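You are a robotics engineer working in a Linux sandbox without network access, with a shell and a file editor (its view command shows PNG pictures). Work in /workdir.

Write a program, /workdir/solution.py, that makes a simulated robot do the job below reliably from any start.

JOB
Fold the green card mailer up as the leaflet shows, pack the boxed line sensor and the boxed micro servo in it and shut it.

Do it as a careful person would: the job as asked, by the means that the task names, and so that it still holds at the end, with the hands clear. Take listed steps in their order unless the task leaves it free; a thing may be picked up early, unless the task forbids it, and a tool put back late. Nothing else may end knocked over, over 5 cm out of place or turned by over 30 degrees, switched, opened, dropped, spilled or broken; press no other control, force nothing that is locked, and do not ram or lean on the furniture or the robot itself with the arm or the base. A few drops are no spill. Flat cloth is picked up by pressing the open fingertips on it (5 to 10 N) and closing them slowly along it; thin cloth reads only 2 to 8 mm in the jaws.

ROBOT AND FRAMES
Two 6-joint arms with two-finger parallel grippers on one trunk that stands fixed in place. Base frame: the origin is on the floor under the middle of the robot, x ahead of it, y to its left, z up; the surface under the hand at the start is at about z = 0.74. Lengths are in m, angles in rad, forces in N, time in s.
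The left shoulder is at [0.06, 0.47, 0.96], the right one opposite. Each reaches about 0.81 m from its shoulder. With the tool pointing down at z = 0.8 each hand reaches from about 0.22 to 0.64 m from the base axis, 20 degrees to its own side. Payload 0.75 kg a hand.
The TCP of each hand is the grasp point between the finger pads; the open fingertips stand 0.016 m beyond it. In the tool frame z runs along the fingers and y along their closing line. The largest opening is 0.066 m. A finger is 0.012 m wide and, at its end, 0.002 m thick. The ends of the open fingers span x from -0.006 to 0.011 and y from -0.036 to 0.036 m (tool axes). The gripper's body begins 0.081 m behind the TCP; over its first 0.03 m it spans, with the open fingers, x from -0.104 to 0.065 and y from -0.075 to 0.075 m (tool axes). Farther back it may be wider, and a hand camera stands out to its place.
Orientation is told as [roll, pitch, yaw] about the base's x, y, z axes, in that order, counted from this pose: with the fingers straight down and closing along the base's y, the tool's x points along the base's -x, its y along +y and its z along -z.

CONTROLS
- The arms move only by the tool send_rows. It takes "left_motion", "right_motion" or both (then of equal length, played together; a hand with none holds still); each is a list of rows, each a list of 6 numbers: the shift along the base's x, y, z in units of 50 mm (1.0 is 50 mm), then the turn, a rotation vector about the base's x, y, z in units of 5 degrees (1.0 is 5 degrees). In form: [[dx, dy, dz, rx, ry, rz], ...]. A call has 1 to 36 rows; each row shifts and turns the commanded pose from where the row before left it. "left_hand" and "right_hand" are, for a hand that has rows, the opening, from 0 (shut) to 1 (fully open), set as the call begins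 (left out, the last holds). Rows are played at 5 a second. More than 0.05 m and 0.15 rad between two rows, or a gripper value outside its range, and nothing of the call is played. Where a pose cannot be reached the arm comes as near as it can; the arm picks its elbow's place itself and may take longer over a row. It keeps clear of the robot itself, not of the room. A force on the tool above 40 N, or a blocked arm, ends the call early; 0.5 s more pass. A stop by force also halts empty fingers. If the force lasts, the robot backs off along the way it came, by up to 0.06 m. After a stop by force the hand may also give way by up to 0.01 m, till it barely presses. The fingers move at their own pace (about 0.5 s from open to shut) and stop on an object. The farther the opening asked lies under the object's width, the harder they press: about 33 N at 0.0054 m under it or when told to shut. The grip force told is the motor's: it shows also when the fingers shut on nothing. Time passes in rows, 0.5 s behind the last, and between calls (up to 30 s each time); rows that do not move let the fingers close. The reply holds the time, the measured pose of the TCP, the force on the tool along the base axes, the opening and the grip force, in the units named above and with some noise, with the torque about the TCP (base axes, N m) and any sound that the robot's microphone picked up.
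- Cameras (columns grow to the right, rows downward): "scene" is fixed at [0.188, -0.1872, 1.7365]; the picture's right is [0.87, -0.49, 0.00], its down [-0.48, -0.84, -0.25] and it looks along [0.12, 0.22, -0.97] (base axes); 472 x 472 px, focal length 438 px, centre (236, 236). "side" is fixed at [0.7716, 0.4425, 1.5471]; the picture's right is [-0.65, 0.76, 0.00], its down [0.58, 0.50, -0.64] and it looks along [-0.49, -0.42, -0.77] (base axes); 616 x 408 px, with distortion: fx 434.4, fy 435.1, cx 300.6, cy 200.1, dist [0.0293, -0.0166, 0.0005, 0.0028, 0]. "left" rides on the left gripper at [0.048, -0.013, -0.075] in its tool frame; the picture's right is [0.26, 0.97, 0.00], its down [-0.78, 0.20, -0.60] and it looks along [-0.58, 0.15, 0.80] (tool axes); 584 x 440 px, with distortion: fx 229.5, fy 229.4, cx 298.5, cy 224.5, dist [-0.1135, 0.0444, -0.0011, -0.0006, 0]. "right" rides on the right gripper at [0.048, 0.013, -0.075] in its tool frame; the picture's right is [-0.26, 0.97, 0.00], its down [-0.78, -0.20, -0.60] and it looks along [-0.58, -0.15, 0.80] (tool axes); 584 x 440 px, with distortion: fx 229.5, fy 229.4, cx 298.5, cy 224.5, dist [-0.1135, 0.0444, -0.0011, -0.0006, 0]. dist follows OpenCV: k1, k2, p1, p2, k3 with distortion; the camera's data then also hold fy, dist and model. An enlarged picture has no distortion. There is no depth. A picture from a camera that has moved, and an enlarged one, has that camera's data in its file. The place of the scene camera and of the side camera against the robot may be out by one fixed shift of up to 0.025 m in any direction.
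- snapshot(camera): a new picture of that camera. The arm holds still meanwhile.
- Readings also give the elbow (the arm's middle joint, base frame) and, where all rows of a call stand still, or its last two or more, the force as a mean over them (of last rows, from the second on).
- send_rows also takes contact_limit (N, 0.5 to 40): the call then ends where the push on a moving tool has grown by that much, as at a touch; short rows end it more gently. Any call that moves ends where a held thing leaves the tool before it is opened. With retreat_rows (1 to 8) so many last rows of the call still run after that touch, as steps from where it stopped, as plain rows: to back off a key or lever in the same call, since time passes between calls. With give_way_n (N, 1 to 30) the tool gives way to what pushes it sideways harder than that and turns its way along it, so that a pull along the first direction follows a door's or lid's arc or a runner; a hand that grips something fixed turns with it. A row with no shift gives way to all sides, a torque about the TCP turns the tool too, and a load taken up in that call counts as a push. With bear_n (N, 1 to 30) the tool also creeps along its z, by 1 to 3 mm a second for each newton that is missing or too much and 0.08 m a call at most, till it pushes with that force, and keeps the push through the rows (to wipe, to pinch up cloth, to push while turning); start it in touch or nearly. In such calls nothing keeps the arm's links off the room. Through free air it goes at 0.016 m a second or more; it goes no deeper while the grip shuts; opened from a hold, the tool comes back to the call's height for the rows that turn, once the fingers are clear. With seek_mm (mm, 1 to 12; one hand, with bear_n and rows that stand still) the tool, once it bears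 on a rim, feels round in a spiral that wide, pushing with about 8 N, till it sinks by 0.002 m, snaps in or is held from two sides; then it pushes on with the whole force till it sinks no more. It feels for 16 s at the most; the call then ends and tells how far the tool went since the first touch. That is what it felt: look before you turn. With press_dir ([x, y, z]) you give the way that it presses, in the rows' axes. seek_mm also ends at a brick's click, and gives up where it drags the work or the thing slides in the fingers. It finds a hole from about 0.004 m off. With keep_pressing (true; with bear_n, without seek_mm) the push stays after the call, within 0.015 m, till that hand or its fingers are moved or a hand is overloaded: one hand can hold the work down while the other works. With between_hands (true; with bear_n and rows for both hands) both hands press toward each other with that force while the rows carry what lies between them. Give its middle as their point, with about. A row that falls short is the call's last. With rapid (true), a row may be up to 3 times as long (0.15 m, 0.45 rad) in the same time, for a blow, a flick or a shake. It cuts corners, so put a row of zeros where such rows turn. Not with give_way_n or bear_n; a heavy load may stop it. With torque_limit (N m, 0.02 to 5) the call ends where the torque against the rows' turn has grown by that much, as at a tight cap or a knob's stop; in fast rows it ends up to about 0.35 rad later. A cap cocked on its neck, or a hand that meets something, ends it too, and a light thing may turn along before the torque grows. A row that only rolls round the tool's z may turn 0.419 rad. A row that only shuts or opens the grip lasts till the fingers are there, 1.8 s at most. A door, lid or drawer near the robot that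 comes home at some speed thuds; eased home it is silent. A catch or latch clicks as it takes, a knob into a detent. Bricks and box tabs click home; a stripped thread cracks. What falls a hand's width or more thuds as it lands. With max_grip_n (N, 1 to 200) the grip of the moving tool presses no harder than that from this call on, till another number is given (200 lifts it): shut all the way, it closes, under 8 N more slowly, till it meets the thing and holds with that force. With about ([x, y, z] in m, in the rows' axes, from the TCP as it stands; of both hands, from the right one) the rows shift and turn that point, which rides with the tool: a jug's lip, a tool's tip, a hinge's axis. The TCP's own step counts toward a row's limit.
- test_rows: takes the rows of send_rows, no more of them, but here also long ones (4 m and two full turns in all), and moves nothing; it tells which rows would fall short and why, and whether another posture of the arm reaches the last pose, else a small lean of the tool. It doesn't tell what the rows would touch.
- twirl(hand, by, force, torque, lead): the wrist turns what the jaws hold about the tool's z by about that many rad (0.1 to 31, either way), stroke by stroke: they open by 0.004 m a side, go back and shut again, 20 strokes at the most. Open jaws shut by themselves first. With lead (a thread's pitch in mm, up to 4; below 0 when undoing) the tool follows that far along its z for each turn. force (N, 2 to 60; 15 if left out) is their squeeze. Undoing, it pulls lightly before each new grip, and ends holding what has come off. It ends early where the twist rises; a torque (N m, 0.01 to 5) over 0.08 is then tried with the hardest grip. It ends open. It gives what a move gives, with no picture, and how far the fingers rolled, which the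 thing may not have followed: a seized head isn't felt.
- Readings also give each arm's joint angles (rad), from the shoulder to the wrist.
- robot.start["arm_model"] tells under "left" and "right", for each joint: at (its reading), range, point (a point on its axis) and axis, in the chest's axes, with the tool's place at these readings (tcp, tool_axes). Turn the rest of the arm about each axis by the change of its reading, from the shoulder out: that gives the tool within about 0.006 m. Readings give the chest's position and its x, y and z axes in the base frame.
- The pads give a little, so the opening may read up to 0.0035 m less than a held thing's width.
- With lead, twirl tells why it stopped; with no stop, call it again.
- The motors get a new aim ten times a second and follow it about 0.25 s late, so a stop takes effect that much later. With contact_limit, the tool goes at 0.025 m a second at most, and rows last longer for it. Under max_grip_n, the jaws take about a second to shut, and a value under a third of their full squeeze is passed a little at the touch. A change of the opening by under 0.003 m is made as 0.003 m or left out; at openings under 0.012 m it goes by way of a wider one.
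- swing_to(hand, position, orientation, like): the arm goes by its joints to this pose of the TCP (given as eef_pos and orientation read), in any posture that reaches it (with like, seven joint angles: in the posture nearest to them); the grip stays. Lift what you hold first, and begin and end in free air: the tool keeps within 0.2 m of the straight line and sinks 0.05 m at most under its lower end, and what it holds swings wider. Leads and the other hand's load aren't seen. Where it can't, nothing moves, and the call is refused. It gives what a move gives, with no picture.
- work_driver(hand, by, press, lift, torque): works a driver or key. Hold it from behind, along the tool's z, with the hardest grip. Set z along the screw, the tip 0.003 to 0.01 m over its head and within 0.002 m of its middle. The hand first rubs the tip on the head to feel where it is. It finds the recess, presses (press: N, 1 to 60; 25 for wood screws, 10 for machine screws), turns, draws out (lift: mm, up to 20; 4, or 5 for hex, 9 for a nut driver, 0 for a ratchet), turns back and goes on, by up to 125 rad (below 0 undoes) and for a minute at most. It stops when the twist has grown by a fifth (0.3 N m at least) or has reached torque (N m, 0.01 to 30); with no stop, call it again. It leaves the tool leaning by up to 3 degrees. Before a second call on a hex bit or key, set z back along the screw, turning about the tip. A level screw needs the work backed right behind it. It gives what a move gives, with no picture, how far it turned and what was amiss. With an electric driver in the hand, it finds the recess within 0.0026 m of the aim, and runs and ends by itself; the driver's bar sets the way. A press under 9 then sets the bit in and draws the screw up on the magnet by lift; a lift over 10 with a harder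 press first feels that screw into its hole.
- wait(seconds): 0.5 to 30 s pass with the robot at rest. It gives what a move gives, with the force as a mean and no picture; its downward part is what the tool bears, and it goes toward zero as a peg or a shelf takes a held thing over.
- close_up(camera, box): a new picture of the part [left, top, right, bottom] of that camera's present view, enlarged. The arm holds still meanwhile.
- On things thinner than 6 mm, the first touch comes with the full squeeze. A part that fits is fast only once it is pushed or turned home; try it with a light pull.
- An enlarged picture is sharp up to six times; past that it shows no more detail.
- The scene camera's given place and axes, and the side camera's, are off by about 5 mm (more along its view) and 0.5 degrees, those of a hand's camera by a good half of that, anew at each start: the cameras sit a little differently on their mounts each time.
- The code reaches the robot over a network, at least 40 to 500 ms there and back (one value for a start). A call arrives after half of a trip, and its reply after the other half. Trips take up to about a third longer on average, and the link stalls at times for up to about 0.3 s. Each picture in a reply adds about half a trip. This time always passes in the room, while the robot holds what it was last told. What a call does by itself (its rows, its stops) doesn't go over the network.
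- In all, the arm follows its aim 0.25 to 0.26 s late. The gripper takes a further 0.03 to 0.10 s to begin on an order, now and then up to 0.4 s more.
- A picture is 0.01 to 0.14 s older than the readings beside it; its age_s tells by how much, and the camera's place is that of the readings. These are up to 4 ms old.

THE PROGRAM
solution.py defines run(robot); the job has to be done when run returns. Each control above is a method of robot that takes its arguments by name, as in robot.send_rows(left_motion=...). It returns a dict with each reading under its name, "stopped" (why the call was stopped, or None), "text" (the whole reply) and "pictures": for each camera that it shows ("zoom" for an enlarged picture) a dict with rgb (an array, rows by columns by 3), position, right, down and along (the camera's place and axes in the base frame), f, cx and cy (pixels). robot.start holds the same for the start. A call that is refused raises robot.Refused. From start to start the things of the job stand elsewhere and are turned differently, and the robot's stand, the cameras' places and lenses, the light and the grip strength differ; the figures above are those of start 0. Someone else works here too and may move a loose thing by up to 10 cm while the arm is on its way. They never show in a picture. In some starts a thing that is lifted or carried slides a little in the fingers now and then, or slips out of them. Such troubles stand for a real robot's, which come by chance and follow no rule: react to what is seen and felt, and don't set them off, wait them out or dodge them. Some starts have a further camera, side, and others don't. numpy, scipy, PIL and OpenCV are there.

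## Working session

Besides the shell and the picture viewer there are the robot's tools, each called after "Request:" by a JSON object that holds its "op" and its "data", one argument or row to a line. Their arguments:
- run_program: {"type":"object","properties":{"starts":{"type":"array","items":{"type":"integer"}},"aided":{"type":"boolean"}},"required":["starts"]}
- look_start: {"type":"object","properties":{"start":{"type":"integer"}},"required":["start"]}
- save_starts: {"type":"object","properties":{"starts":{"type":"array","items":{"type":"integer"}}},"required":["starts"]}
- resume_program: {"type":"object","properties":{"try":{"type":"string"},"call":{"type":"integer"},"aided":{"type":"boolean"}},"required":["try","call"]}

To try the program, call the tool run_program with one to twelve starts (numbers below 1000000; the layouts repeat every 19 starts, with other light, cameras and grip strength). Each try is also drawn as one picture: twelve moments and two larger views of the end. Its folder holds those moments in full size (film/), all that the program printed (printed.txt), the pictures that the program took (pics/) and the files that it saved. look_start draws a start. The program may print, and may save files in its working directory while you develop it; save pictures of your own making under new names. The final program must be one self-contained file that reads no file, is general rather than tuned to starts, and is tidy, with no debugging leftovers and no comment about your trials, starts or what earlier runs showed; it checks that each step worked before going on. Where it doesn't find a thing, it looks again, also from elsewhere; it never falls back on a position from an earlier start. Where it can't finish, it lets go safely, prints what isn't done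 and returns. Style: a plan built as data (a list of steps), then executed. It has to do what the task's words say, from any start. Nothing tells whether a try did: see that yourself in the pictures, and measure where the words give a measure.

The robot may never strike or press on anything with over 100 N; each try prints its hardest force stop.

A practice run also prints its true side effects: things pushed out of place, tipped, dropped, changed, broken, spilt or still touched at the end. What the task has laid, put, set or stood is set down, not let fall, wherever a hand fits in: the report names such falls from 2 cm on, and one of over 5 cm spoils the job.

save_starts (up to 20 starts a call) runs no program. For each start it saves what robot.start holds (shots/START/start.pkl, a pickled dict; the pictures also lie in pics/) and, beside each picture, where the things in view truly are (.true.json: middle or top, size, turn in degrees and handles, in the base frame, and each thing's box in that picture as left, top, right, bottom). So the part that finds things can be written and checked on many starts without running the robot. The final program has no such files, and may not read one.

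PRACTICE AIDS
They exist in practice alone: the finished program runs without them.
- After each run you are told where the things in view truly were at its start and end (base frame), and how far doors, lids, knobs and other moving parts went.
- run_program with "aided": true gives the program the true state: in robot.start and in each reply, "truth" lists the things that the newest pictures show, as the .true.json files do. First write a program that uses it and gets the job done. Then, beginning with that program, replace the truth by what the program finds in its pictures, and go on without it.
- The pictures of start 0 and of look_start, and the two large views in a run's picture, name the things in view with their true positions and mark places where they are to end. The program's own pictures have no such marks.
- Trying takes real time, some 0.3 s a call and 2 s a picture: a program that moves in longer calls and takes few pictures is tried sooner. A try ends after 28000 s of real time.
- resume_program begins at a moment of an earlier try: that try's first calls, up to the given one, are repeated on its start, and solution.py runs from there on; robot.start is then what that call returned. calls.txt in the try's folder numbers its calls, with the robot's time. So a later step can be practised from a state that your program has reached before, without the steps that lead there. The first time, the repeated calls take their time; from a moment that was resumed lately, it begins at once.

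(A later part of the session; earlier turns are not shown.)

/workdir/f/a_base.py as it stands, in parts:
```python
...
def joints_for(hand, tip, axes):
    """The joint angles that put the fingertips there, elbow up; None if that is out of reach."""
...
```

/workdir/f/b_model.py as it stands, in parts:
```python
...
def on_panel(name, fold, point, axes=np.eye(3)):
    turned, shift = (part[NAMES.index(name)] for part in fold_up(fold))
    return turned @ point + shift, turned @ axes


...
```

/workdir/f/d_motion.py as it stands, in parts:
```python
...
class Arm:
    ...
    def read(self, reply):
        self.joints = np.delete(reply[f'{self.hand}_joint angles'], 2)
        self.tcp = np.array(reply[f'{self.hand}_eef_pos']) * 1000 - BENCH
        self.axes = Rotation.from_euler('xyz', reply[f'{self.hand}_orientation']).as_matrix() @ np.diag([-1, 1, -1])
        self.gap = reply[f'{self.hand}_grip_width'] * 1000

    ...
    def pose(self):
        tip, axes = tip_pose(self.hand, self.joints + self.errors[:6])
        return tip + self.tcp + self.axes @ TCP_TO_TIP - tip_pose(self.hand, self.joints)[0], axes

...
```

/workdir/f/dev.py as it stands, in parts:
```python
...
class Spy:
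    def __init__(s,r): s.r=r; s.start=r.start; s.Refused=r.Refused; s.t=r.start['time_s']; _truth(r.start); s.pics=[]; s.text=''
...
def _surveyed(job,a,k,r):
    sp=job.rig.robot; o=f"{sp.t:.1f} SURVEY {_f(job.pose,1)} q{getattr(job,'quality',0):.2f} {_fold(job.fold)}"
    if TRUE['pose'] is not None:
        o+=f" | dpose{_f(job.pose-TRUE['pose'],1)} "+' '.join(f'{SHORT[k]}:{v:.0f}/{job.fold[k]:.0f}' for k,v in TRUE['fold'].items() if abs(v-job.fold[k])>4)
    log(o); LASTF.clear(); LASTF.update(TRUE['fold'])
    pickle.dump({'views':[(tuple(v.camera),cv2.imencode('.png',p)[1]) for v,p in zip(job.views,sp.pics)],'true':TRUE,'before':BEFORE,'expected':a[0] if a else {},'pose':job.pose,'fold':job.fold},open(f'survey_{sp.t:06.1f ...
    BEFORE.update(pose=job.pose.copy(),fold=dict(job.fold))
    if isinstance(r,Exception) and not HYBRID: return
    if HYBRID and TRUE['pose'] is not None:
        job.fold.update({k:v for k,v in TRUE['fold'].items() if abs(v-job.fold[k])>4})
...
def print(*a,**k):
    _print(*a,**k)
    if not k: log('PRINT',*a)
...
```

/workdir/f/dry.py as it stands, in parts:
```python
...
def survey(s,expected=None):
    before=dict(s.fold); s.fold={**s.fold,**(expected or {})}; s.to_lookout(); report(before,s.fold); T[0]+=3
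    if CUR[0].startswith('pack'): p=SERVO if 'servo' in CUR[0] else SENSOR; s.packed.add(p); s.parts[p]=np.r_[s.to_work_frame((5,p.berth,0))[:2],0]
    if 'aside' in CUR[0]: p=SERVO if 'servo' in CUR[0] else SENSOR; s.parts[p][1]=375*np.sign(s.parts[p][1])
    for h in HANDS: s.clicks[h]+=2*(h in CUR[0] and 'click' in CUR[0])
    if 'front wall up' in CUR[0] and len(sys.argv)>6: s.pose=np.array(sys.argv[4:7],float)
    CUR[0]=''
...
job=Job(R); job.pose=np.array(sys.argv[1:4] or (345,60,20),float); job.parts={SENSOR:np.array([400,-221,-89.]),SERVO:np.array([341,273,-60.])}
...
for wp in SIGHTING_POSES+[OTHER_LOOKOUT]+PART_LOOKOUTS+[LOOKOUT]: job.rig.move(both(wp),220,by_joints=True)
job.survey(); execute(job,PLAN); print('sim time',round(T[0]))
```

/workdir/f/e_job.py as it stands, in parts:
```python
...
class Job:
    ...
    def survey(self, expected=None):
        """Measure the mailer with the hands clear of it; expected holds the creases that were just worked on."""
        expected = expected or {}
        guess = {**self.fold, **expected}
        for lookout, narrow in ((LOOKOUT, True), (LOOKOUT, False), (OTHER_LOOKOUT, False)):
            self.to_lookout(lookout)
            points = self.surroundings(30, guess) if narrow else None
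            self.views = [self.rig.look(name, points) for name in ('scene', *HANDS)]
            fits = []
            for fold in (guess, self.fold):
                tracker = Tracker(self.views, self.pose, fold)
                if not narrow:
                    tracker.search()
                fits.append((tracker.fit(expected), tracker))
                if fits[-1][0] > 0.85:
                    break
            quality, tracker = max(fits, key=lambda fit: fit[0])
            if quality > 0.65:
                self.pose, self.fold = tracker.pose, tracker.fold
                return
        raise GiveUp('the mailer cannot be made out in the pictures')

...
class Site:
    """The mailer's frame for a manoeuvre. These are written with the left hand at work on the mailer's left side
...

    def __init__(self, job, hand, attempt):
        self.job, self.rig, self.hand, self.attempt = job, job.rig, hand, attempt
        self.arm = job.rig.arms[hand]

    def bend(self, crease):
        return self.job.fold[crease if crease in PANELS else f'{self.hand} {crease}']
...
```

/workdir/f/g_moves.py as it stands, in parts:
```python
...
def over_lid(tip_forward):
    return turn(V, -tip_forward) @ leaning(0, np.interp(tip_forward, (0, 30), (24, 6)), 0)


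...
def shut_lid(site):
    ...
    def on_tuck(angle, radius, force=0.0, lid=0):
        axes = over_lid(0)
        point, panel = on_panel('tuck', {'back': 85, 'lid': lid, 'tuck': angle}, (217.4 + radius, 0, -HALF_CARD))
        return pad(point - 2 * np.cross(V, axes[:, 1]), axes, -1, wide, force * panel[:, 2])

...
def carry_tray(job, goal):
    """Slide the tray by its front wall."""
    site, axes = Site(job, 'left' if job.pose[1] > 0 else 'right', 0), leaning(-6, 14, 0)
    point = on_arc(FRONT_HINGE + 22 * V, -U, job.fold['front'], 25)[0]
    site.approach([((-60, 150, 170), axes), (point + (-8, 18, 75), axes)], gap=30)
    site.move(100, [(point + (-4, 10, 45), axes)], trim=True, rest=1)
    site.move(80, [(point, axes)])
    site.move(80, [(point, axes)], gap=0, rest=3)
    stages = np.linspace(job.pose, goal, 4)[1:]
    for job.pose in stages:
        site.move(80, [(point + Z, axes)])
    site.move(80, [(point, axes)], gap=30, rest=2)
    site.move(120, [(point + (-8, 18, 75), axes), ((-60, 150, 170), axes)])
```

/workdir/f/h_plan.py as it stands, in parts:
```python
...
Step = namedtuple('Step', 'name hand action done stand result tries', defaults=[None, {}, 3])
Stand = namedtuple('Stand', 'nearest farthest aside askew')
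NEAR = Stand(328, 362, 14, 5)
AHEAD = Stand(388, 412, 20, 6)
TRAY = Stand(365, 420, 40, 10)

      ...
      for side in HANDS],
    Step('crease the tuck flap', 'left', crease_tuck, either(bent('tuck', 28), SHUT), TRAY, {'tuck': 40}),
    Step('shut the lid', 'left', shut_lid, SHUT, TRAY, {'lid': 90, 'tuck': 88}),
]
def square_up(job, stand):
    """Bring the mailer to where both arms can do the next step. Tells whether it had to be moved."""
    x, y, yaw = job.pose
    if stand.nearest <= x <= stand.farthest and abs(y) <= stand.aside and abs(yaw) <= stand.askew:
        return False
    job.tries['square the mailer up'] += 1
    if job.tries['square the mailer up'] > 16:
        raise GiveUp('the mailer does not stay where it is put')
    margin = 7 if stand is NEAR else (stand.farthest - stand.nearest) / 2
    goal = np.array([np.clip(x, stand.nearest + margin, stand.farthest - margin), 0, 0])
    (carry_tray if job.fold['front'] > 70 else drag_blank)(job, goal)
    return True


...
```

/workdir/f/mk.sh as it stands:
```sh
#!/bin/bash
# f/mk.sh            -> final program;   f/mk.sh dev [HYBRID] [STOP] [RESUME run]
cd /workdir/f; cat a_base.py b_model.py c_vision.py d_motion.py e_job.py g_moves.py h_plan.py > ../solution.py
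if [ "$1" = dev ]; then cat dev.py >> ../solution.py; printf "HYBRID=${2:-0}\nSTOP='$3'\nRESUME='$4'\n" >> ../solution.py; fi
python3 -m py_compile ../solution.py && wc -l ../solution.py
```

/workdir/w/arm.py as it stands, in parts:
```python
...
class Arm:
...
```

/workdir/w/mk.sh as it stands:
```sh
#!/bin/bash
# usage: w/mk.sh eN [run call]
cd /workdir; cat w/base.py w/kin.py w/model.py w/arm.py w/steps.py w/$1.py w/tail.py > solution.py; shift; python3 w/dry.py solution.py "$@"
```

```bash
cd /workdir/f; cat c_vision.py
```

```text
# ---------------------------------------------------------------------------------------------------- seeing

class Camera(namedtuple('Camera', 'eye axes f centre')):
    """A pinhole camera; the columns of axes are the picture's right, its down and the line of sight."""

    @classmethod
    def of(cls, picture):
        return cls(np.array(picture['position']) * 1000 - BENCH,
                   np.column_stack([picture['right'], picture['down'], picture['along']]),
                   picture['f'], np.array([picture['cx'], picture['cy']]))

    def depth(self, points):
        return (points - self.eye) @ self.axes[:, 2]

    def across(self, points):
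        return (points - self.eye) @ self.axes[:, :2]

    def project(self, points):
        return self.centre + self.f * self.across(points) / np.maximum(self.depth(points), 10)[..., None]

    def from_mailer(self, pose):
        """The same camera in the frame of a mailer at (x, y, yaw)."""
        back = turn(Z, -pose[2])
        return self._replace(eye=back @ (self.eye - (*pose[:2], 0)), axes=back @ self.axes)

    def nudged(self, change, pivot):
        """The camera turned by change[3:] (rad) about a pivot and shifted by change[:3]."""
        turned = rot(change[3:])
        return self._replace(eye=pivot + turned @ (self.eye - pivot) + change[:3], axes=turned @ self.axes)


class View:
    """A picture sorted into green card, things that are surely not the card, and the rest."""
    SHRINK = 3

    def __init__(self, camera, rgb):
        self.camera = camera
        self.rgb = cv2.GaussianBlur(rgb.astype(np.float32), (0, 0), 0.8)
        red, green, blue = cv2.split(self.rgb)
        card = (green > 1.1 * red + 4) & (green > 1.1 * blue + 3)
        clear = (red > 95) & (red > 0.97 * green)
        vote = card.astype(np.float32) - clear
        self.layers = cv2.merge([(red - green) / (red + green + 30), vote])
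        self.votes = cv2.resize(vote, None, fx=1 / self.SHRINK, fy=1 / self.SHRINK, interpolation=cv2.INTER_AREA)

    def cover(self, camera, polygons):
        """A mask, in the size of votes, of what these polygons hide."""
        mask = np.zeros(self.votes.shape, np.uint8)
        for polygon in polygons:
            pixels = (camera.project(polygon) / self.SHRINK - 0.5).clip(-2000, 2000)
            cv2.fillPoly(mask, [np.int32(pixels * 16)], 1, shift=4)
        return mask

    def overlap(self, pose, polygons):
        """The area (mm2) of card less that of other things within the mailer's silhouette."""
        camera = self.camera.from_mailer(pose)
        cell = self.SHRINK * np.linalg.norm(camera.eye) / camera.f
        return float(np.vdot(self.votes, self.cover(camera, polygons))) * cell ** 2

    def edges(self, camera, placed, reach, panels=range(len(NAMES))):
        """Look for the rim of the panels within reach (mm) of where it should show."""
        chosen = np.isin(RIM.owner, panels)
        owner, local, along, out, cut = (column[chosen] for column in RIM)
        place = carried(placed, owner, local)
        along, out = (np.einsum('nij,nj->ni', placed[0][owner], way) for way in (along, out))
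        face, sight = placed[0][owner][:, :, 2], camera.eye - place
        across = np.cross(along, sight)
        across *= (np.sign((across * out).sum(1)) / np.linalg.norm(across, axis=1))[:, None]
        layer = HALF_CARD * np.sign(np.where(cut, (face * sight).sum(1), (face * across).sum(1)))
        place, local = place + layer[:, None] * face, local + np.outer(layer, Z)
        before = card_on_rays(placed, camera.eye, place)
        before[owner, np.arange(len(owner))] = np.nan
        beyond, within = (np.isfinite(card_on_rays(placed, camera.eye, place + step * across)).any(0) for step in (2, -3))
        shows_cut = cut & ((out * sight).sum(1) > 0.35 * np.linalg.norm(sight, axis=1))
        shows_cut &= panel_at(local + 5 * RIM.out[chosen]) < 0
        pixel, scale = camera.project(place), camera.f / np.maximum(camera.depth(place), 10)
        usable = ~(before > 3).any(0) & within & (shows_cut | ~beyond) & (camera.depth(place) > 30)
        usable &= ((pixel > 3) & (pixel < np.array(self.rgb.shape[1::-1]) - 3)).all(1)
        if not usable.any():
            return Edges(owner[:0], local[:0], pixel[:0], scale[:0], owner[:0])
        owner, local, place, along, across, pixel, scale = (
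            column[usable] for column in (owner, local, place, along, across, pixel, scale))
        normal = (camera.project(place + 0.1 * along) - pixel)[:, ::-1] * (1, -1)
        normal *= (np.sign((normal * (camera.project(place + across) - pixel)).sum(1))
                   / (np.linalg.norm(normal, axis=1) + 1e-9))[:, None]
        shift, verdict = self.steps(pixel, normal, reach * scale + 0.5)
        return Edges(owner, local, normal / scale[:, None], ((pixel * normal).sum(1) + shift) / scale, verdict)

    def steps(self, pixel, normal, reach):
        """Along each normal, the step from green to another colour: its offset, and 1, -1 (none) or 0 (can't tell)."""
        half = int(min(reach.max(), 40)) + 4
        offsets = np.arange(-half, half + 1)
        line = np.float32(pixel[:, None] + offsets[:, None] * normal[:, None] - 0.5)
        warmth, vote = cv2.split(cv2.remap(self.layers, line, None, cv2.INTER_LINEAR, borderMode=cv2.BORDER_REPLICATE))
        rise = warmth[:, 2:] - warmth[:, :-2]
        distance = np.abs(offsets[3:-3]) / reach[:, None]
        peak = (rise[:, 2:-2] >= rise[:, 1:-3]) & (rise[:, 2:-2] >= rise[:, 3:-1]) & (rise[:, 2:-2] > 0.045)
        merit = np.where(peak & (vote[:, :-6] > 0.5) & (distance <= 1), rise[:, 2:-2] * (1 - distance / 2), 0)
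        rows, best = np.arange(len(pixel)), merit.argmax(1) + 2
        a, b, c = (rise[rows, best + k] for k in (-1, 0, 1))
        shift = offsets[best + 1] + (0.5 * (a - c) / np.minimum(a - 2 * b + c, -1e-4)).clip(-1, 1)
        plain = np.abs(vote[:, half - 3:half + 4]).mean(1) > 0.7
        return shift, np.where(merit.max(1) > 0, 1, -plain.astype(int))


class Edges(namedtuple('Edges', 'owner local normal found verdict')):
    """Rim points with the picture lines on which they were found."""

    def misfit(self, camera, placed):
        """How far (mm) the points that were found lie from their lines."""
        off = (camera.project(carried(placed, self.owner, self.local)) * self.normal).sum(1) - self.found
        return off[self.verdict > 0]


def side_rolled(fold, side):
    return fold[f'{side} outer'] > 75 and fold[f'{side} top'] + fold[f'{side} inner'] > 155


def outlines(fold):
    return np.split(carried(fold_up(fold), CORNER_OWNER, CORNERS), CORNER_SPLITS)


class Tracker:
    """Fits the hinged model of the mailer to a set of views."""
    RANGES = {'front': (-4, 110), 'back': (-4, 110), 'lid': (-12, 100), 'tuck': (-8, 125), 'outer': (-4, 100),
              'top': (-4, 100), 'inner': (-4, 112), 'ear': (-48, 112), 'wing': (-16, 112)}
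    EDGE_WORTH = 20

    def __init__(self, views, pose, fold):
        self.views, self.pose, self.fold = views, np.array(pose, float), dict(fold)

    def open_to_view(self, panels):
        """Those of the panels that are not shut in a side wall."""
        hidden = [f'{side} {end} ear' for side in HANDS for end in ('front', 'back') if side_rolled(self.fold, side)]
        return [index for index in panels if NAMES[index] not in hidden]

    def overlap(self, pose, polygons):
        return sum(view.overlap(pose, polygons) for view in self.views)

    def edges(self, fold, reach, panels=range(len(NAMES))):
        placed, panels = fold_up(fold), self.open_to_view(panels)
        return [view.edges(view.camera.from_mailer(self.pose), placed, reach, panels) for view in self.views]

    def search(self):
        """Try the whole reach of the arms."""
        grid = [(x, y, yaw) for x in range(250, 520, 30) for y in range(-210, 240, 30) for yaw in range(-48, 49, 16)]
        self.pose = max(grid, key=partial(self.overlap, polygons=outlines(self.fold)))
        self.slide(16)

    def slide(self, step=6):
        self.pose = climb(partial(self.overlap, polygons=outlines(self.fold)), self.pose, (step, step, step / 2), 2)

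    def scan(self, crease, by_edges, inertia=0.6):
        """Try one crease through its whole range."""
        family = hanging_on(crease)

        def score(angle):
            fold = {**self.fold, crease: angle}
            value = self.overlap(self.pose, outlines(fold)) - inertia * abs(angle - self.fold[crease])
            if by_edges:
                value += self.EDGE_WORTH * sum(edges.verdict.sum() for edges in self.edges(fold, 1.8, family))
            return value

        self.fold[crease] = max([self.fold[crease], *range(*self.RANGES[crease.split()[-1]], 4)], key=score)

    def refine(self, reaches, creases=CREASES):
        spread = np.array([10, 10, 4] + [1.5 if name.endswith('top') else 6 for name in creases])
        for reach in reaches:
            found = self.edges(self.fold, reach)

            def moved(x):
                return self.pose + x[:3], {**self.fold, **{name: self.fold[name] + d for name, d in zip(creases, x[3:])}}

            def misfit(x):
                pose, fold = moved(x)
                placed = fold_up(fold)
                return np.concatenate([edges.misfit(view.camera.from_mailer(pose), placed)
                                       for view, edges in zip(self.views, found)]) / 1.5

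            self.pose, self.fold = moved(least_squares(misfit, spread, [reach / 5] * 2)[0])

    def tally(self):
        """For each panel, at how many rim points an edge shows, and at how many it plainly does not."""
        found = self.edges(self.fold, 1.8)
        owner, verdict = (np.concatenate([getattr(edges, part) for edges in found]) for part in ('owner', 'verdict'))
        return (np.bincount(owner[verdict == sign], minlength=len(NAMES)) for sign in (1, -1))

    def quality(self):
        hits, misses = self.tally()
        return hits.sum() / (hits.sum() + misses.sum() + 10)

    def fit(self, changed=()):
        """Fit pose and creases; those named may have changed by any amount. Returns the share of the rim that fits."""
        self.slide()
        for _ in range(2):
            for crease in changed:
                self.scan(crease, by_edges=False)
            self.slide(3)
        self.refine((8, 5, 3))
        for again in range(2):
            hits, misses = self.tally()
            doubtful = [name for name, hit, miss in zip(CREASES, hits[1:], misses[1:])
                        if miss > 0.5 * hit + 2 or (name in changed and not again)]
            for crease in doubtful:
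                self.scan(crease, True, 0.6 if crease in changed else 4)
            self.refine((4, 2.5) if doubtful else (2.5,))
            if not doubtful:
                break
        return self.quality()


def sight_blank(view, pose, spread):
    """Measure a camera's place against the flat blank: the camera in its frame, a pivot, and the covariance."""
    camera = view.camera.from_mailer(pose)
    pivot = camera.eye - camera.axes[:, 2] * camera.eye[2] / min(camera.axes[2, 2], -0.7)
    placed, change = fold_up({}), np.zeros(6)
    for reach in (14, 9, 6, 4, 2.5, 1.5):
        edges = view.edges(camera.nudged(change, pivot), placed, reach)
        if (edges.verdict > 0).sum() < 40:
            return None
        change, covariance = least_squares(lambda x: edges.misfit(camera.nudged(x, pivot), placed) / 0.5, spread,
                                           (1000, 2 * reach, reach / 2, reach / 2))
    if (edges.verdict < 0).sum() > 0.3 * (edges.verdict > 0).sum():
        return None
    return camera.nudged(change, pivot), pivot, covariance


Part = namedtuple('Part', 'name size colour berth')
SERVO = Part('boxed micro servo', (58, 36, 17), 'blue', 37)
SENSOR = Part('boxed line sensor', (72, 44, 16), 'orange', -33)


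def find_part(view, part, centre, span, cell=1.5):
    """The (x, y, yaw) of a boxed part that lies within span of the centre, or None."""
    length, width, height = part.size
    ticks = np.arange(-span - length, span + length, cell)
    x, y = np.meshgrid(centre[0] + ticks, centre[1] + ticks)
    pixels = np.float32(view.camera.project(np.dstack([x, y, np.full_like(x, height / 2 + 1)])) - 0.5)
    red, green, blue = cv2.split(cv2.remap(view.rgb, pixels, None, cv2.INTER_LINEAR) + 8)
    tint, warm = np.log(red / blue), (red > green) & (green > blue) & (red > 100)
    bench = np.where(warm, tint, np.median(tint[warm]) if warm.any() else 0.7)
    bench = cv2.medianBlur(np.uint8((bench * 100).clip(0, 255)), 2 * int(75 / cell) + 1) / 100
    if part.colour == 'blue':
        coloured = np.float32((blue > 1.3 * red) & (blue > 1.15 * green) & (blue > 70))
    else:
        level = min(np.median(bench), 0.95)
        coloured = np.float32(((tint - bench.clip(0, level + 0.15) - 0.05) / 0.15).clip(0, 1)
                              * (red > 1.15 * green) * (red > 85))
    label = (tint < 0.5 * bench) & (np.minimum(red, blue) > 0.8 * green) & (green > 110)
    label &= cv2.blur(coloured, (int(24 / cell),) * 2) > 0.04
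    evidence = np.where(np.maximum(np.maximum(red, green), blue) < 60, 0, np.maximum(coloured, 0.8 * label) - 0.35)
    density = cv2.blur(coloured, (int(width / cell),) * 2) * cv2.dilate(np.float32(label), np.ones((int(24 / cell),) * 2))
    density[np.maximum(abs(x - centre[0]), abs(y - centre[1])) > span] = 0
    if density.max() < 0.08:
        return None
    corners = np.array([(1, 1), (1, -1), (-1, -1), (-1, 1)]) * (length, width) / 2

    def score(pose):
        outline = (corners @ turn(Z, pose[2])[:2, :2].T + pose[:2] - (x[0, 0], y[0, 0])) / cell
        mask = cv2.fillPoly(np.zeros(x.shape, np.uint8), [np.int32(outline * 16)], 1, shift=4)
        return cv2.mean(evidence, mask)[0]

    seed = density.argmax()
    pose = max((climb(score, (x.flat[seed], y.flat[seed], yaw), (8, 8, 12), 3) for yaw in (0, 45, 90, 135)), key=score)
    return pose if score(pose) > 0.1 else None
```

```bash
cd /workdir/w; grep -n "def corner\|def on_lid\|def on_tuck\|def fork\|def close\|def tuck\|def shut" steps.py; sed -n "$(grep -n 'def tuck' steps.py | head -1 | cut -d: -f1),\$p" steps.py | head -90
```

```text
205:def corner(phi,tau,psi,g):
211:def on_lid(phi,s,psi,g,F=0):
221:def tuck(d,top=88):
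232:def shut(d,t0=42,g=40,tau=116):
233:    def on_tuck(t,r,psi,f=0,lid=0,g=62):
def tuck(d,top=88):
    def K(psi,r=12,lid=-8):
        R=lidR(psi); el=np.array([-cs(90-lid)[0],0,cs(90-lid)[1]]); a=max(psi-8,0)
        return HL+104.4*el+r*np.array([-cs(a)[1],0,cs(a)[0]]),R
    d.frozen=1
    d.go('fork',0.08,L=[K(0)],quiet=True)
    f=d.fold; d.fold=None
    d.go('t35',0.05,L=[K(0),K(12),K(40)],grip={'left':7/66.6},rest=1)
    d.go('t85',0.08,L=[K(65),K(top)],rest=3)
    d.go('back',0.1,L=[K(65),K(40)],quiet=True)
    d.go('out',0.1,L=[K(40,70)],grip={'left':0.35},rest=1); d.fold={**f,'tuck':42}; d.frozen=0; d.track(); d.frozen=1
def shut(d,t0=42,g=40,tau=116):
    def on_tuck(t,r,psi,f=0,lid=0,g=62):
        R=lidR(psi); P,Q=on_panel('tuck',{'back':85,'lid':lid,'tuck':t},(217.4+r,0,-1.5),np.eye(3)); return P+g/2*R[:,1]-2*np.cross(V,R[:,1]),R,f*Q[:,2]
    d.go('over',0.12,L=[((40,0,245),lidR(20)),on_tuck(t0-25,48,0)],grip={'left':62/66.6},rest=1,learn=True,quiet=True)
    d.look('corner')
    d.go('t105',0.05,L=[on_tuck(t0,42,0),on_tuck(65,42,0,1.5,3),on_tuck(90,42,0,2,5),on_tuck(106,42,0,2,5)],rest=1,fold={'tuck':105,'lid':5})
    d.go('t116',0.05,L=[corner(86,tau,0,g)+((0,0,-2),)],grip={'left':g/66.6},rest=1,fold={'tuck':tau,'lid':9})
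    for ph,ps,F in((70,0,(-1,0,-3)),(55,6,(0,0,-3)),(40,20,(1.5,0,-2)),(30,29,(2,0,-1.5)),(20,36,(2,0,-1.5))):
        d.go(f'phi{ph}',0.05,L=[corner(ph,tau,ps,g)+(F,)],rest=1,fold={'lid':95-ph})
        if ph in(40,20): d.zoom('side',(-20,0,70),0.14)
    d.go('let',0.05,L=[on_lid(17,80,10,g,1.5)],rest=1,fold={'lid':78,'tuck':104})
    d.go('press',0.05,L=[on_lid(8,84,3,g,2),on_lid(0,86,0,g,6)],rest=1,fold={'lid':95,'tuck':85})
    d.hold(12)
    d.go('up',0.08,L=[((-50,0,70),lidR(0)),((-50,20,130),lidR(0))],rest=2)
    d.go('up',0.08,R=[((0,-92,64),T(8,-42,90)),((0,-120,110),T(8,-42,90))],rest=1)
    d.hold(5)
def seat(d):
    R=T(-14,6,0)
    d.go('to',0.15,L=[((-12,100,100),R)],grip={'left':0},by_joints=True,quiet=True)
    d.go('to',0.1,L=[((-2,86,72),R)],learn=True,rest=1,quiet=True)
    d.go('seat',0.03,L=[((0,86,62),R),((0,86,62),R,(0,0,-18))],rest=2)
    d.go('up',0.1,L=[((0,86,66),R),((-15,100,110),R),((-30,200,130),R)],quiet=True)
```

```bash
cd /workdir/w; sed -n 195,221p steps.py
```

```text
    X=np.array([55,81.85-33,112])
    d.go('sq',0.05,L=[(X+[4,2,0],R(-10))],grip={'left':40/66.6},fold={'Lwing':140},rest=1)
    d.go('sq',0.05,L=[(X,R(-10))],grip={'left':23/66.6},fold={'Lwing':150},rest=2)
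    d.look('wing150')
    d.hold(10)
    d.go('open',0.08,L=[(X,R(-10))],grip={'left':0.75},fold={'Lwing':130},rest=1,quiet=True)
    d.go('ret',0.08,L=[(X+[-10,75,10],R(-10))],fold={'Lwing':90},rest=1)
    d.go('away',0.15,L=[((-10,190,130),R(-10))],R=[((-2,vp,8),Rp),((-22,vp,90),Rp),((-50,-60,110),Rp)])
HL=np.array([54.1+58.9*cs(85)[0],0,1.5+58.9*cs(85)[1]])
def lidR(psi): return ry(np.radians(-psi))@tool(0,np.interp(psi,(0,30),(24,6)),U)
def corner(phi,tau,psi,g):
    """Fingertips on the outer faces of lid and tuck."""
    el=np.array([cs(phi)[0],0,-cs(phi)[1]]); et=np.array([cs(180-phi+tau)[0],0,cs(180-phi+tau)[1]]); nl=np.cross(el,V); nt=np.cross(V,et)
    C=HL-104.4*el; R=lidR(psi); y=R[:,1]
    dl,dt=np.linalg.solve(np.column_stack([el,-et])[[0,2]],(g*y-1.5*(nl-nt))[[0,2]])
    return C+dl*el+1.5*nl-g/2*y-2*np.cross(V,y),R
def on_lid(phi,s,psi,g,F=0):
    el=np.array([cs(phi)[0],0,-cs(phi)[1]]); nl=np.cross(el,V); R=lidR(psi)
    return HL-s*el+3.5*nl-g/2*R[:,1],R,-F*nl
def ledge(d):
    Rp=T(8,-42,90); X=lambda v,z,F=(0,0,0):((0,v,z),Rp,F)
    d.go('to',0.2,R=[((-30,-200,130),T(0,-30,150)),X(-125,100)],L=[((-20,170,200),lidR(15)),((76,10,255),lidR(0))],grip={'right':9/66.6,'left':0.9},by_joints=True,quiet=True)
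    d.look('ledge')
    d.go('near',0.1,R=[X(-99,72)],L=[((78,0,232),lidR(0))],learn=True,rest=1,quiet=True)
    d.go('touch',0.02,R=[X(-93,65),X(-91,63),X(-91,60,(0,1,-18))],rest=2)
    d.zoom('scene',(0,-90,60),0.1)
def tuck(d,top=88):
```

```bash
cd /workdir; cat > /tmp/dbg.py <<'E'
import sys
src=open('/workdir/f/dry.py').read().replace("job.survey(); execute","""
_c=Arm.course
def course(s,w,*a,**k):
    try: return _c(s,w,*a,**k)
    except Setback:
        import traceback; traceback.print_stack(limit=5); print(job.pose,[np.round(x.tip) for x in w],[joints_for(s.hand,x.tip,x.axes) is None for x in w]); sys.exit()
Arm.course=course
job.survey(); execute""")
exec(src)
E
python3 /tmp/dbg.py 2>&1 | tail -40
```

```text
  File "g_moves", line 367, in hold_ledge
  File "e_job", line 190, in move
  File "d_motion", line 122, in move
  File "<string>", line 66, in course
    raise_wing:52 rfinger-lid=2
    crease_walls:75 plate=27.00
    crease_walls:76 plate=27.00
    crease_walls:77 plate=27.00
    crease_walls:78 plate=27.00
    crease_walls:81 plate=27.00
    crease_walls:82 plate=27.00
    crease_walls:83 plate=27.00
    crease_walls:84 plate=26.99
    crease_walls:87 plate=34.19
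    crease_walls:88 plate=34.19
    crease_walls:89 plate=34.19
    crease_walls:90 plate=34.19
    crease_walls:92 plate=34.19
    crease_walls:93 plate=34.19
    crease_walls:94 plate=30.10 lfinger-left wing=4 rfinger-base=3
    set_back_wall:116 lim=0.08
    set_back_wall:124 rfinger-right inner=2
    set_front_wall:145 lfinger-front=1 rfinger-right inner=2
    set_ear:169 table=10.59
    set_ear:170 table=10.86
    set_ear:175 rfinger-base=3
    set_ear:175 rfinger-base=3
    set_ear:169 table=10.59
    set_ear:170 table=10.86
    set_ear:175 lfinger-base=3
    set_ear:175 lfinger-base=3
    raise_side:225 rfinger-base=3
    raise_side:225 lfinger-base=3
    seat_tabs:263 lfinger-left top=1
    seat_tabs:263 rfinger-right top=1
    set_wing:351 rfinger-base=2
    set_wing:341 lrail-left wing=4
    set_wing:351 lrail-left wing=9 lfinger-base=3
    crease_tuck:386 rfinger-right outer=1 rfinger-right top=1
[400.   0.   0.] [array([492.,   0., 218.])] [True]
```

```bash
cd /workdir/w; sed -n 1,75p steps.py; grep -n "def tool\|def T\b\|^T=\|def T(" -A4 *.py | head -30
```

```text
FAKE=lambda d:'Fake' in str(d.robot)
U,V,Z=np.eye(3)
def wing_grasp(f,b,l,w,be=0,r=28):
    P,R=on_panel('Lwing',{'back':b,'lid':l,'Lwing':w},(180,81.85+r,0),rz(np.radians(-be))@frame((0,-1,0),(0,0,1)))
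    H=np.array([-54,0,1.5]); Q=ry(np.radians(-f)); return H+Q@(P-H),Q@R
def sweep(fn,a,b,n=4): return [fn(*(np.array(a)+(np.array(b)-np.array(a))*t)) for t in np.linspace(0,1,n+1)[1:]]
def pin(u,v,R,F,z=5): return [((u,v,z),R),((u,v,z),R,(0,0,-F))]
def wing_lift(d):
    Rh=tool(-25,-22,(0,1,0)); Rl=tool(0,14,(0,1,0)); H=(177,81.85,1.5); e=(0,1,0); N=10
    land,load,arc=joystick(H,e,50.45,Rl,50,N)
    for a,n in((62,7),(75,4),(90,2),(102,0)):
        P,r=about(H,e,a,50.45-(10-n)*.6,1.2); arc.append(pad(P,tool(-(10-n),14,V),1,66.6,-n*r))
    d.go('to',0.2,L=[(land[0][0]+[0,0,80],Rl)],R=[((174,-45,80),Rh)],by_joints=True,grip={'right':0,'left':1},quiet=True)
    d.look('wing')
    d.go('to',0.1,L=[(land[0][0]+[0,0,8],Rl)],R=[((174,-45,18),Rh)],learn=True,rest=1,quiet=True)
    d.go('near',L=land[:1],R=[((174,-45,10),Rh)],learn=True,rest=1,quiet=True)
    d.zoom('scene',(170,70,0),0.12)
    d.go('land',0.03,L=land[1:],R=pin(174,-45,Rh,24),rest=1,quiet=True)
    d.go('load',0.02,L=load,R=[((174,-45,5),Rh,(0,N/2,-24))],rest=1,quiet=True)
    d.go('arc',0.04,L=arc,R=[((174,-45,5),Rh,(0,N/2,-24))]*5+[((174,-45,5),Rh,(0,0,-20))],rest=1,fold={'Lwing':100})
    d.go('off',0.1,L=[pad((177,100,60),Rl,1,66.6),pad((177,130,70),Rl,1,66.6),((177,140,80),Rl)],R=[((174,-45,8),Rh),((174,-45,50),Rh)],quiet=True,fold={'Lwing':48})
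    return 42 if FAKE(d) else min(44,d.ang.get('Llidwing',0))
def break_front(d,w):
    Rh=tool(0,-40,(-1,0,0)); g=wing_grasp
    def gt(f,b,l,w,be,N,T): P,R=g(f,b,l,w,be); r=unit([P[0]+54,0,P[2]]); return P,R,N*r+T*np.cross(r,V)
    d.go('turn',0.2,L=[(g(0,0,0,w,0,90)[0]+[0,0,20],g(0,0,0,w)[1])],R=[((-76,0,45),Rh)],by_joints=True,grip={'left':0.4},quiet=True)
    d.look('pinch')
    d.go('pre',0.15,L=[g(0,0,0,w,0,66)],R=[((-76,0,14),Rh)],learn=True,rest=1,quiet=True)
    d.go('in',0.06,L=[g(0,0,0,w)],R=pin(-76,0,Rh,22),rest=1)
    d.go('pinch',L=[g(0,0,0,w)],grip={'left':0},rest=3,quiet=True); print(d.rig.arm['left'].width)
    d.zoom('scene',(20,0,40),0.14); d.fold=None
    d.go('f25',0.1,L=sweep(gt,(0,0,0,w,0,0,0),(25,12,0,25,0,2,1)))
    d.go('f68',0.15,L=sweep(gt,(25,12,0,25,0,2,1),(70,10,0,15,0,3,1)),rest=2)
    d.go('f30',0.15,L=sweep(gt,(70,10,0,15,0,3,1),(30,8,0,25,0,0,0)))
    Rp=tool(-28,-14,-U)
    d.go('f0',0.1,L=[g(30,8,0,25)]*2+sweep(g,(30,8,0,25),(0,8,0,30),3),R=[((-76,0,8),Rh),((-76,-15,50),Rh),((-50,-30,60),tool(-8,-8,-U)),((-18,-40,50),Rp),((-18,-40,14),Rp)],rest=1)
    d.fold={'front':30,'back':8,'Lwing':30}
def crank_back(d):
    Rp=tool(-28,-14,-U); g=wing_grasp; u,v=-18,-40
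    def gt(b,w,be,N,T): P,R=g(0,b,0,w,be); r=unit([P[0]-54,0,P[2]]); return P,R,N*r+T*np.cross(r,V)
    d.look('crank')
    d.go('pin',0.05,R=pin(u,v,Rp,24),rest=1,quiet=True)
    d.go('b55',0.1,L=sweep(gt,(8,30,0,0,0),(28,25,4,3,1.5),2)+sweep(gt,(28,25,4,3,1.5),(55,18,10,3,1),3),fold={'back':55,'Lwing':18})
    d.go('b105',0.1,L=sweep(gt,(55,18,10,3,1),(110,10,24,2,1.2),5),rest=1,fold={'back':108,'Lwing':10})
    d.go('flat',0.1,L=sweep(gt,(110,10,24,2,1.2),(110,-20,24,2,1.2),3),rest=1,fold={'Lwing':-20},quiet=True)
    d.hold(3)
    d.go('ret',0.12,L=sweep(gt,(110,-20,24,2,1.2),(95,3,20,1,0.5),2)+sweep(gt,(95,3,20,1,0.5),(60,3,15,0,0)),fold={'back':60,'Lwing':3})
    d.go('rel',0.1,L=[g(0,60,0,3,15)],grip={'left':0.5},rest=2,quiet=True)
def behind(b,r,v,ga,de,tw=0):
    """Closed fingers on the outside of the back wall's plane."""
    P,e=about((54.1,v,1.5),U,b,r,3); n=np.cross(V,e); c,s=cs(ga); c2,s2=cs(de)
    c3,s3=cs(b-tw); e=np.array([c3,0,s3]); n=np.cross(V,e)
    return P,frame(-(c2*(c*V+s*e)+s2*n),-n)
def push_back(d):
    Rp=tool(-28,-14,-U); Rs=tool(0,-33,-U); B=behind; g=wing_grasp
    d.go('out',0.15,L=[g(0,60,0,3,15,80),B(48,120,175,28,8,0)],R=[((-18,-40,10),Rp),((-18,-50,50),Rp),((-10,-170,60),tool(-5,-8,-U))],quiet=True,fold={'back':55})
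    d.look('back')
    d.go('pin2',0.15,R=[((0,-182,40),Rs),((0,-182,14),Rs)],grip={'left':0,'right':1},L=[B(48,112,165,28,8,0)],rest=1,learn=True,quiet=True)
    d.go('over',0.1,L=[B(48,105,110,30,8,0),B(48,105,65,30,8,0)],R=pin(0,-182,Rs,16),rest=1)
    d.go('p100',0.1,L=sweep(B,(48,105,65,30,8,0),(105,110,50,35,20,15),5),fold={'back':100},quiet=True)
    d.go('p125',0.1,L=sweep(B,(105,110,50,35,20,15),(128,105,45,45,15,35),3),rest=1,fold={'back':124})
    press_back(d)
def press_back(d,top=152):
    B=behind; Rw=B(140,52,45,50,15,50)[1]
    def W(b,r,f=0): P,e=about((54.1,45,1.5),U,b,r,3.5); return P,Rw,f*np.array([-0.3,0,-1])
    d.go('slide',0.08,L=[W(131,80),W(135,52,2)],fold={'back':135},rest=1,quiet=True)
    d.go('p150',0.04,L=[W(142,52,6),W(top,52,14)],rest=2,fold={'back':top})
    d.zoom('side',(0,0,30),0.2)
    d.hold(5); d.hold(7)
    d.go('ret',0.1,L=[W(138,52,2),W(128,75),B(112,105,50,38,20,20)]+sweep(B,(112,105,50,38,20,20),(76,105,55,25,12,0),3)+[B(76,105,170,25,12,0)],fold={'back':88,'Lbear':-30,'Rbear':-30})
def front_pad(a,r,v,du,dv,gap=50):
    P,e=about((-54,v,1.5),-U,a,r,1.5); R=tool(du,dv,U); return pad(P,R,-1,gap)
def push_front(d,a0=26,top=152):
    Rs=tool(0,-33,-U); v=-25; F=front_pad; R0_=tool(0,12,U)
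    x=np.array([-54-59.4*cs(a0)[0]-8,v,12])
arm.py:151:def tool(du,dv,y):
arm.py-152-    """Hand stands du, dv degrees towards +u, +v of its tip."""
arm.py-153-    return frame(-unit([np.tan(np.radians(du)),np.tan(np.radians(dv)),1]),y)
arm.py:154:def T(du,dv,ro): return tool(du,dv,(*cs(ro),0))
arm.py-155-def joystick(H,e,L,R,top,N=5):
arm.py-156-    """land, preload, arc with the pad of the open gripper's outer finger"""
arm.py-157-    e=np.array(e,float); X=np.array(H,float)+e*L; X[2]=0; k=np.sign(R[:,1]@e)
arm.py-158-    land=[pad(X+3*e+[0,0,7],R,k,66.6),pad(X+3*e,R,k,66.6,(0,0,-4))]
--
plan.py:15:def T(du,dv,ro): return tool(du,dv,(*cs(ro),0))
plan.py-16-def gaps(Ps,Rs,pts,g):
plan.py-17-    X=(np.einsum('pi,nij->npj',pts,Rs)-np.einsum('ni,nij->nj',Ps,Rs)[:,None]+TIP*1e3).astype(np.float32); body=np.full(len(Rs),99.)
plan.py-18-    for b in BOX.values():
plan.py-19-        b=np.array(b,np.float32); body=np.minimum(body,np.sqrt((np.maximum(0,np.maximum(b[:,0]-X,X-b[:,1]))**2).sum(2).min(1)))
```

```bash
cd /workdir/f; python3 - <<'E'
import re
def sub(f,a,b,n=1):
    s=open(f).read(); assert a in s,(f,a); open(f,'w').write(s.replace(a,b) if n==0 else s.replace(a,b,n))
open('/workdir/f/ed.py','w').write('''def sub(f,a,b,n=1):
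    f='/workdir/f/'+{'a':'a_base','b':'b_model','c':'c_vision','d':'d_motion','e':'e_job','g':'g_moves','h':'h_plan'}.get(f,f)+'.py'
    s=open(f).read(); assert a in s,(f,a); open(f,'w').write(s.replace(a,b) if n==0 else s.replace(a,b,n))
''')
sub('h_plan.py','NEAR = Stand(328, 362, 14, 5)\nAHEAD = Stand(388, 412, 20, 6)\nTRAY = Stand(365, 420, 40, 10)','NEAR = Stand(342, 364, 14, 5)\nAHEAD = Stand(386, 406, 20, 6)\nTRAY = Stand(365, 420, 40, 10)\nLID = Stand(360, 408, 25, 8)')
sub('h_plan.py',"SHUT), TRAY, {'tuck': 40}","SHUT), LID, {'tuck': 40}")
sub('h_plan.py',"SHUT, TRAY, {'lid'","SHUT, LID, {'lid'")
sub('h_plan.py',"Step('crease the tuck flap', 'left',","Step('crease the tuck flap', None,")
sub('h_plan.py',"Step('shut the lid', 'left',","Step('shut the lid', None,")
sub('h_plan.py',"""    margin = 7 if stand is NEAR else (stand.farthest - stand.nearest) / 2
    goal = np.array([np.clip(x, stand.nearest + margin, stand.farthest - margin), 0, 0])
""","""    goal = np.array([(stand.nearest + stand.farthest) / 2, 0, 0])
""")
sub('e_job.py',"""    def __init__(self, job, hand, attempt):
        self.job, self.rig, self.hand, self.attempt = job, job.rig, hand, attempt
        self.arm = job.rig.arms[hand]
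""","""    def __init__(self, job, hand, attempt):
        self.job, self.rig, self.attempt = job, job.rig, attempt
        self.hand = hand or ('left' if job.pose[1] > 0 else 'right')
        self.arm = job.rig.arms[self.hand]
""")
sub('g_moves.py',"Site(job, 'left' if job.pose[1] > 0 else 'right', 0)","Site(job, None, 0)")
sub('g_moves.py',"""        axes = over_lid(0)
        point, panel = on_panel('tuck'""","""        axes = over_lid(np.interp(angle, (20, 65), (10, 0)))
        point, panel = on_panel('tuck'""")
sub('e_job.py',"""                self.pose, self.fold = tracker.pose, tracker.fold
                return""","""                self.pose, self.fold = tracker.pose, tracker.fold
                return quality""")
sub('dev.py',"q{getattr(job,'quality',0):.2f}","q{r if isinstance(r,float) else 0:.2f}")
E
cd ..; python3 /tmp/dbg.py 2>&1 | tail -12; python3 /tmp/dbg.py 350 0 0 408 -3 5 2>&1 | tail -8; f/mk.sh dev 1 'stand the back'
```

```text
    raise_side:225 rfinger-base=3
    raise_side:225 lfinger-base=3
    seat_tabs:263 lfinger-left top=1
    seat_tabs:263 rfinger-right top=1
    set_wing:351 rfinger-base=2
    set_wing:341 lrail-left wing=4
    set_wing:351 lrail-left wing=9 lfinger-base=3
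    crease_tuck:386 lfinger-left outer=1 lfinger-left top=1
    hold_ledge:367 lim=0.00
    hold_ledge:368 lim=0.00
    shut_lid:422 lfinger-left outer=1 lfinger-left top=1
sim time 791
    set_wing:341 lrail-left wing=4
    set_wing:351 lrail-left wing=9 lfinger-base=3
    crease_tuck:379 lim=-0.21
    hold_ledge:367 lim=-0.08
    hold_ledge:368 lim=-0.02
    crease_tuck:381 lim=0.01
    crease_tuck:386 lfinger-left outer=1 lfinger-left top=1
[408.  -3.   5.] [array([499.,   5., 223.])] [True]
1619 ../solution.py
```

```bash
cd /workdir/f; python3 - <<'E'
from ed import sub
sub('g','np.interp(tip_forward, (0, 30), (24, 6))','np.interp(tip_forward, (0, 30), (31, 8))')
sub('h','LID = Stand(360, 408, 25, 8)','LID = Stand(355, 403, 25, 8)')
E
cd ..; python3 /tmp/dbg.py 350 0 0 403 -1 -5 2>&1 | tail -6; python3 /tmp/dbg.py 350 0 0 403 -1 5 2>&1 | tail -6; f/mk.sh dev 1 'stand the back'
```

```text
    set_wing:351 rfinger-base=2
    set_wing:341 lrail-left wing=4
    set_wing:351 lrail-left wing=9 lfinger-base=3
    crease_tuck:386 lfinger-left outer=1 lfinger-left top=1
    shut_lid:422 lfinger-left outer=1 lfinger-left top=1
sim time 775
    set_wing:351 lrail-left wing=9 lfinger-base=3
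    crease_tuck:386 lfinger-left outer=1 lfinger-left top=1
    hold_ledge:367 lim=0.05
    hold_ledge:368 lim=0.05
    shut_lid:422 lfinger-left outer=1 lfinger-left top=1
sim time 776
1619 ../solution.py
```

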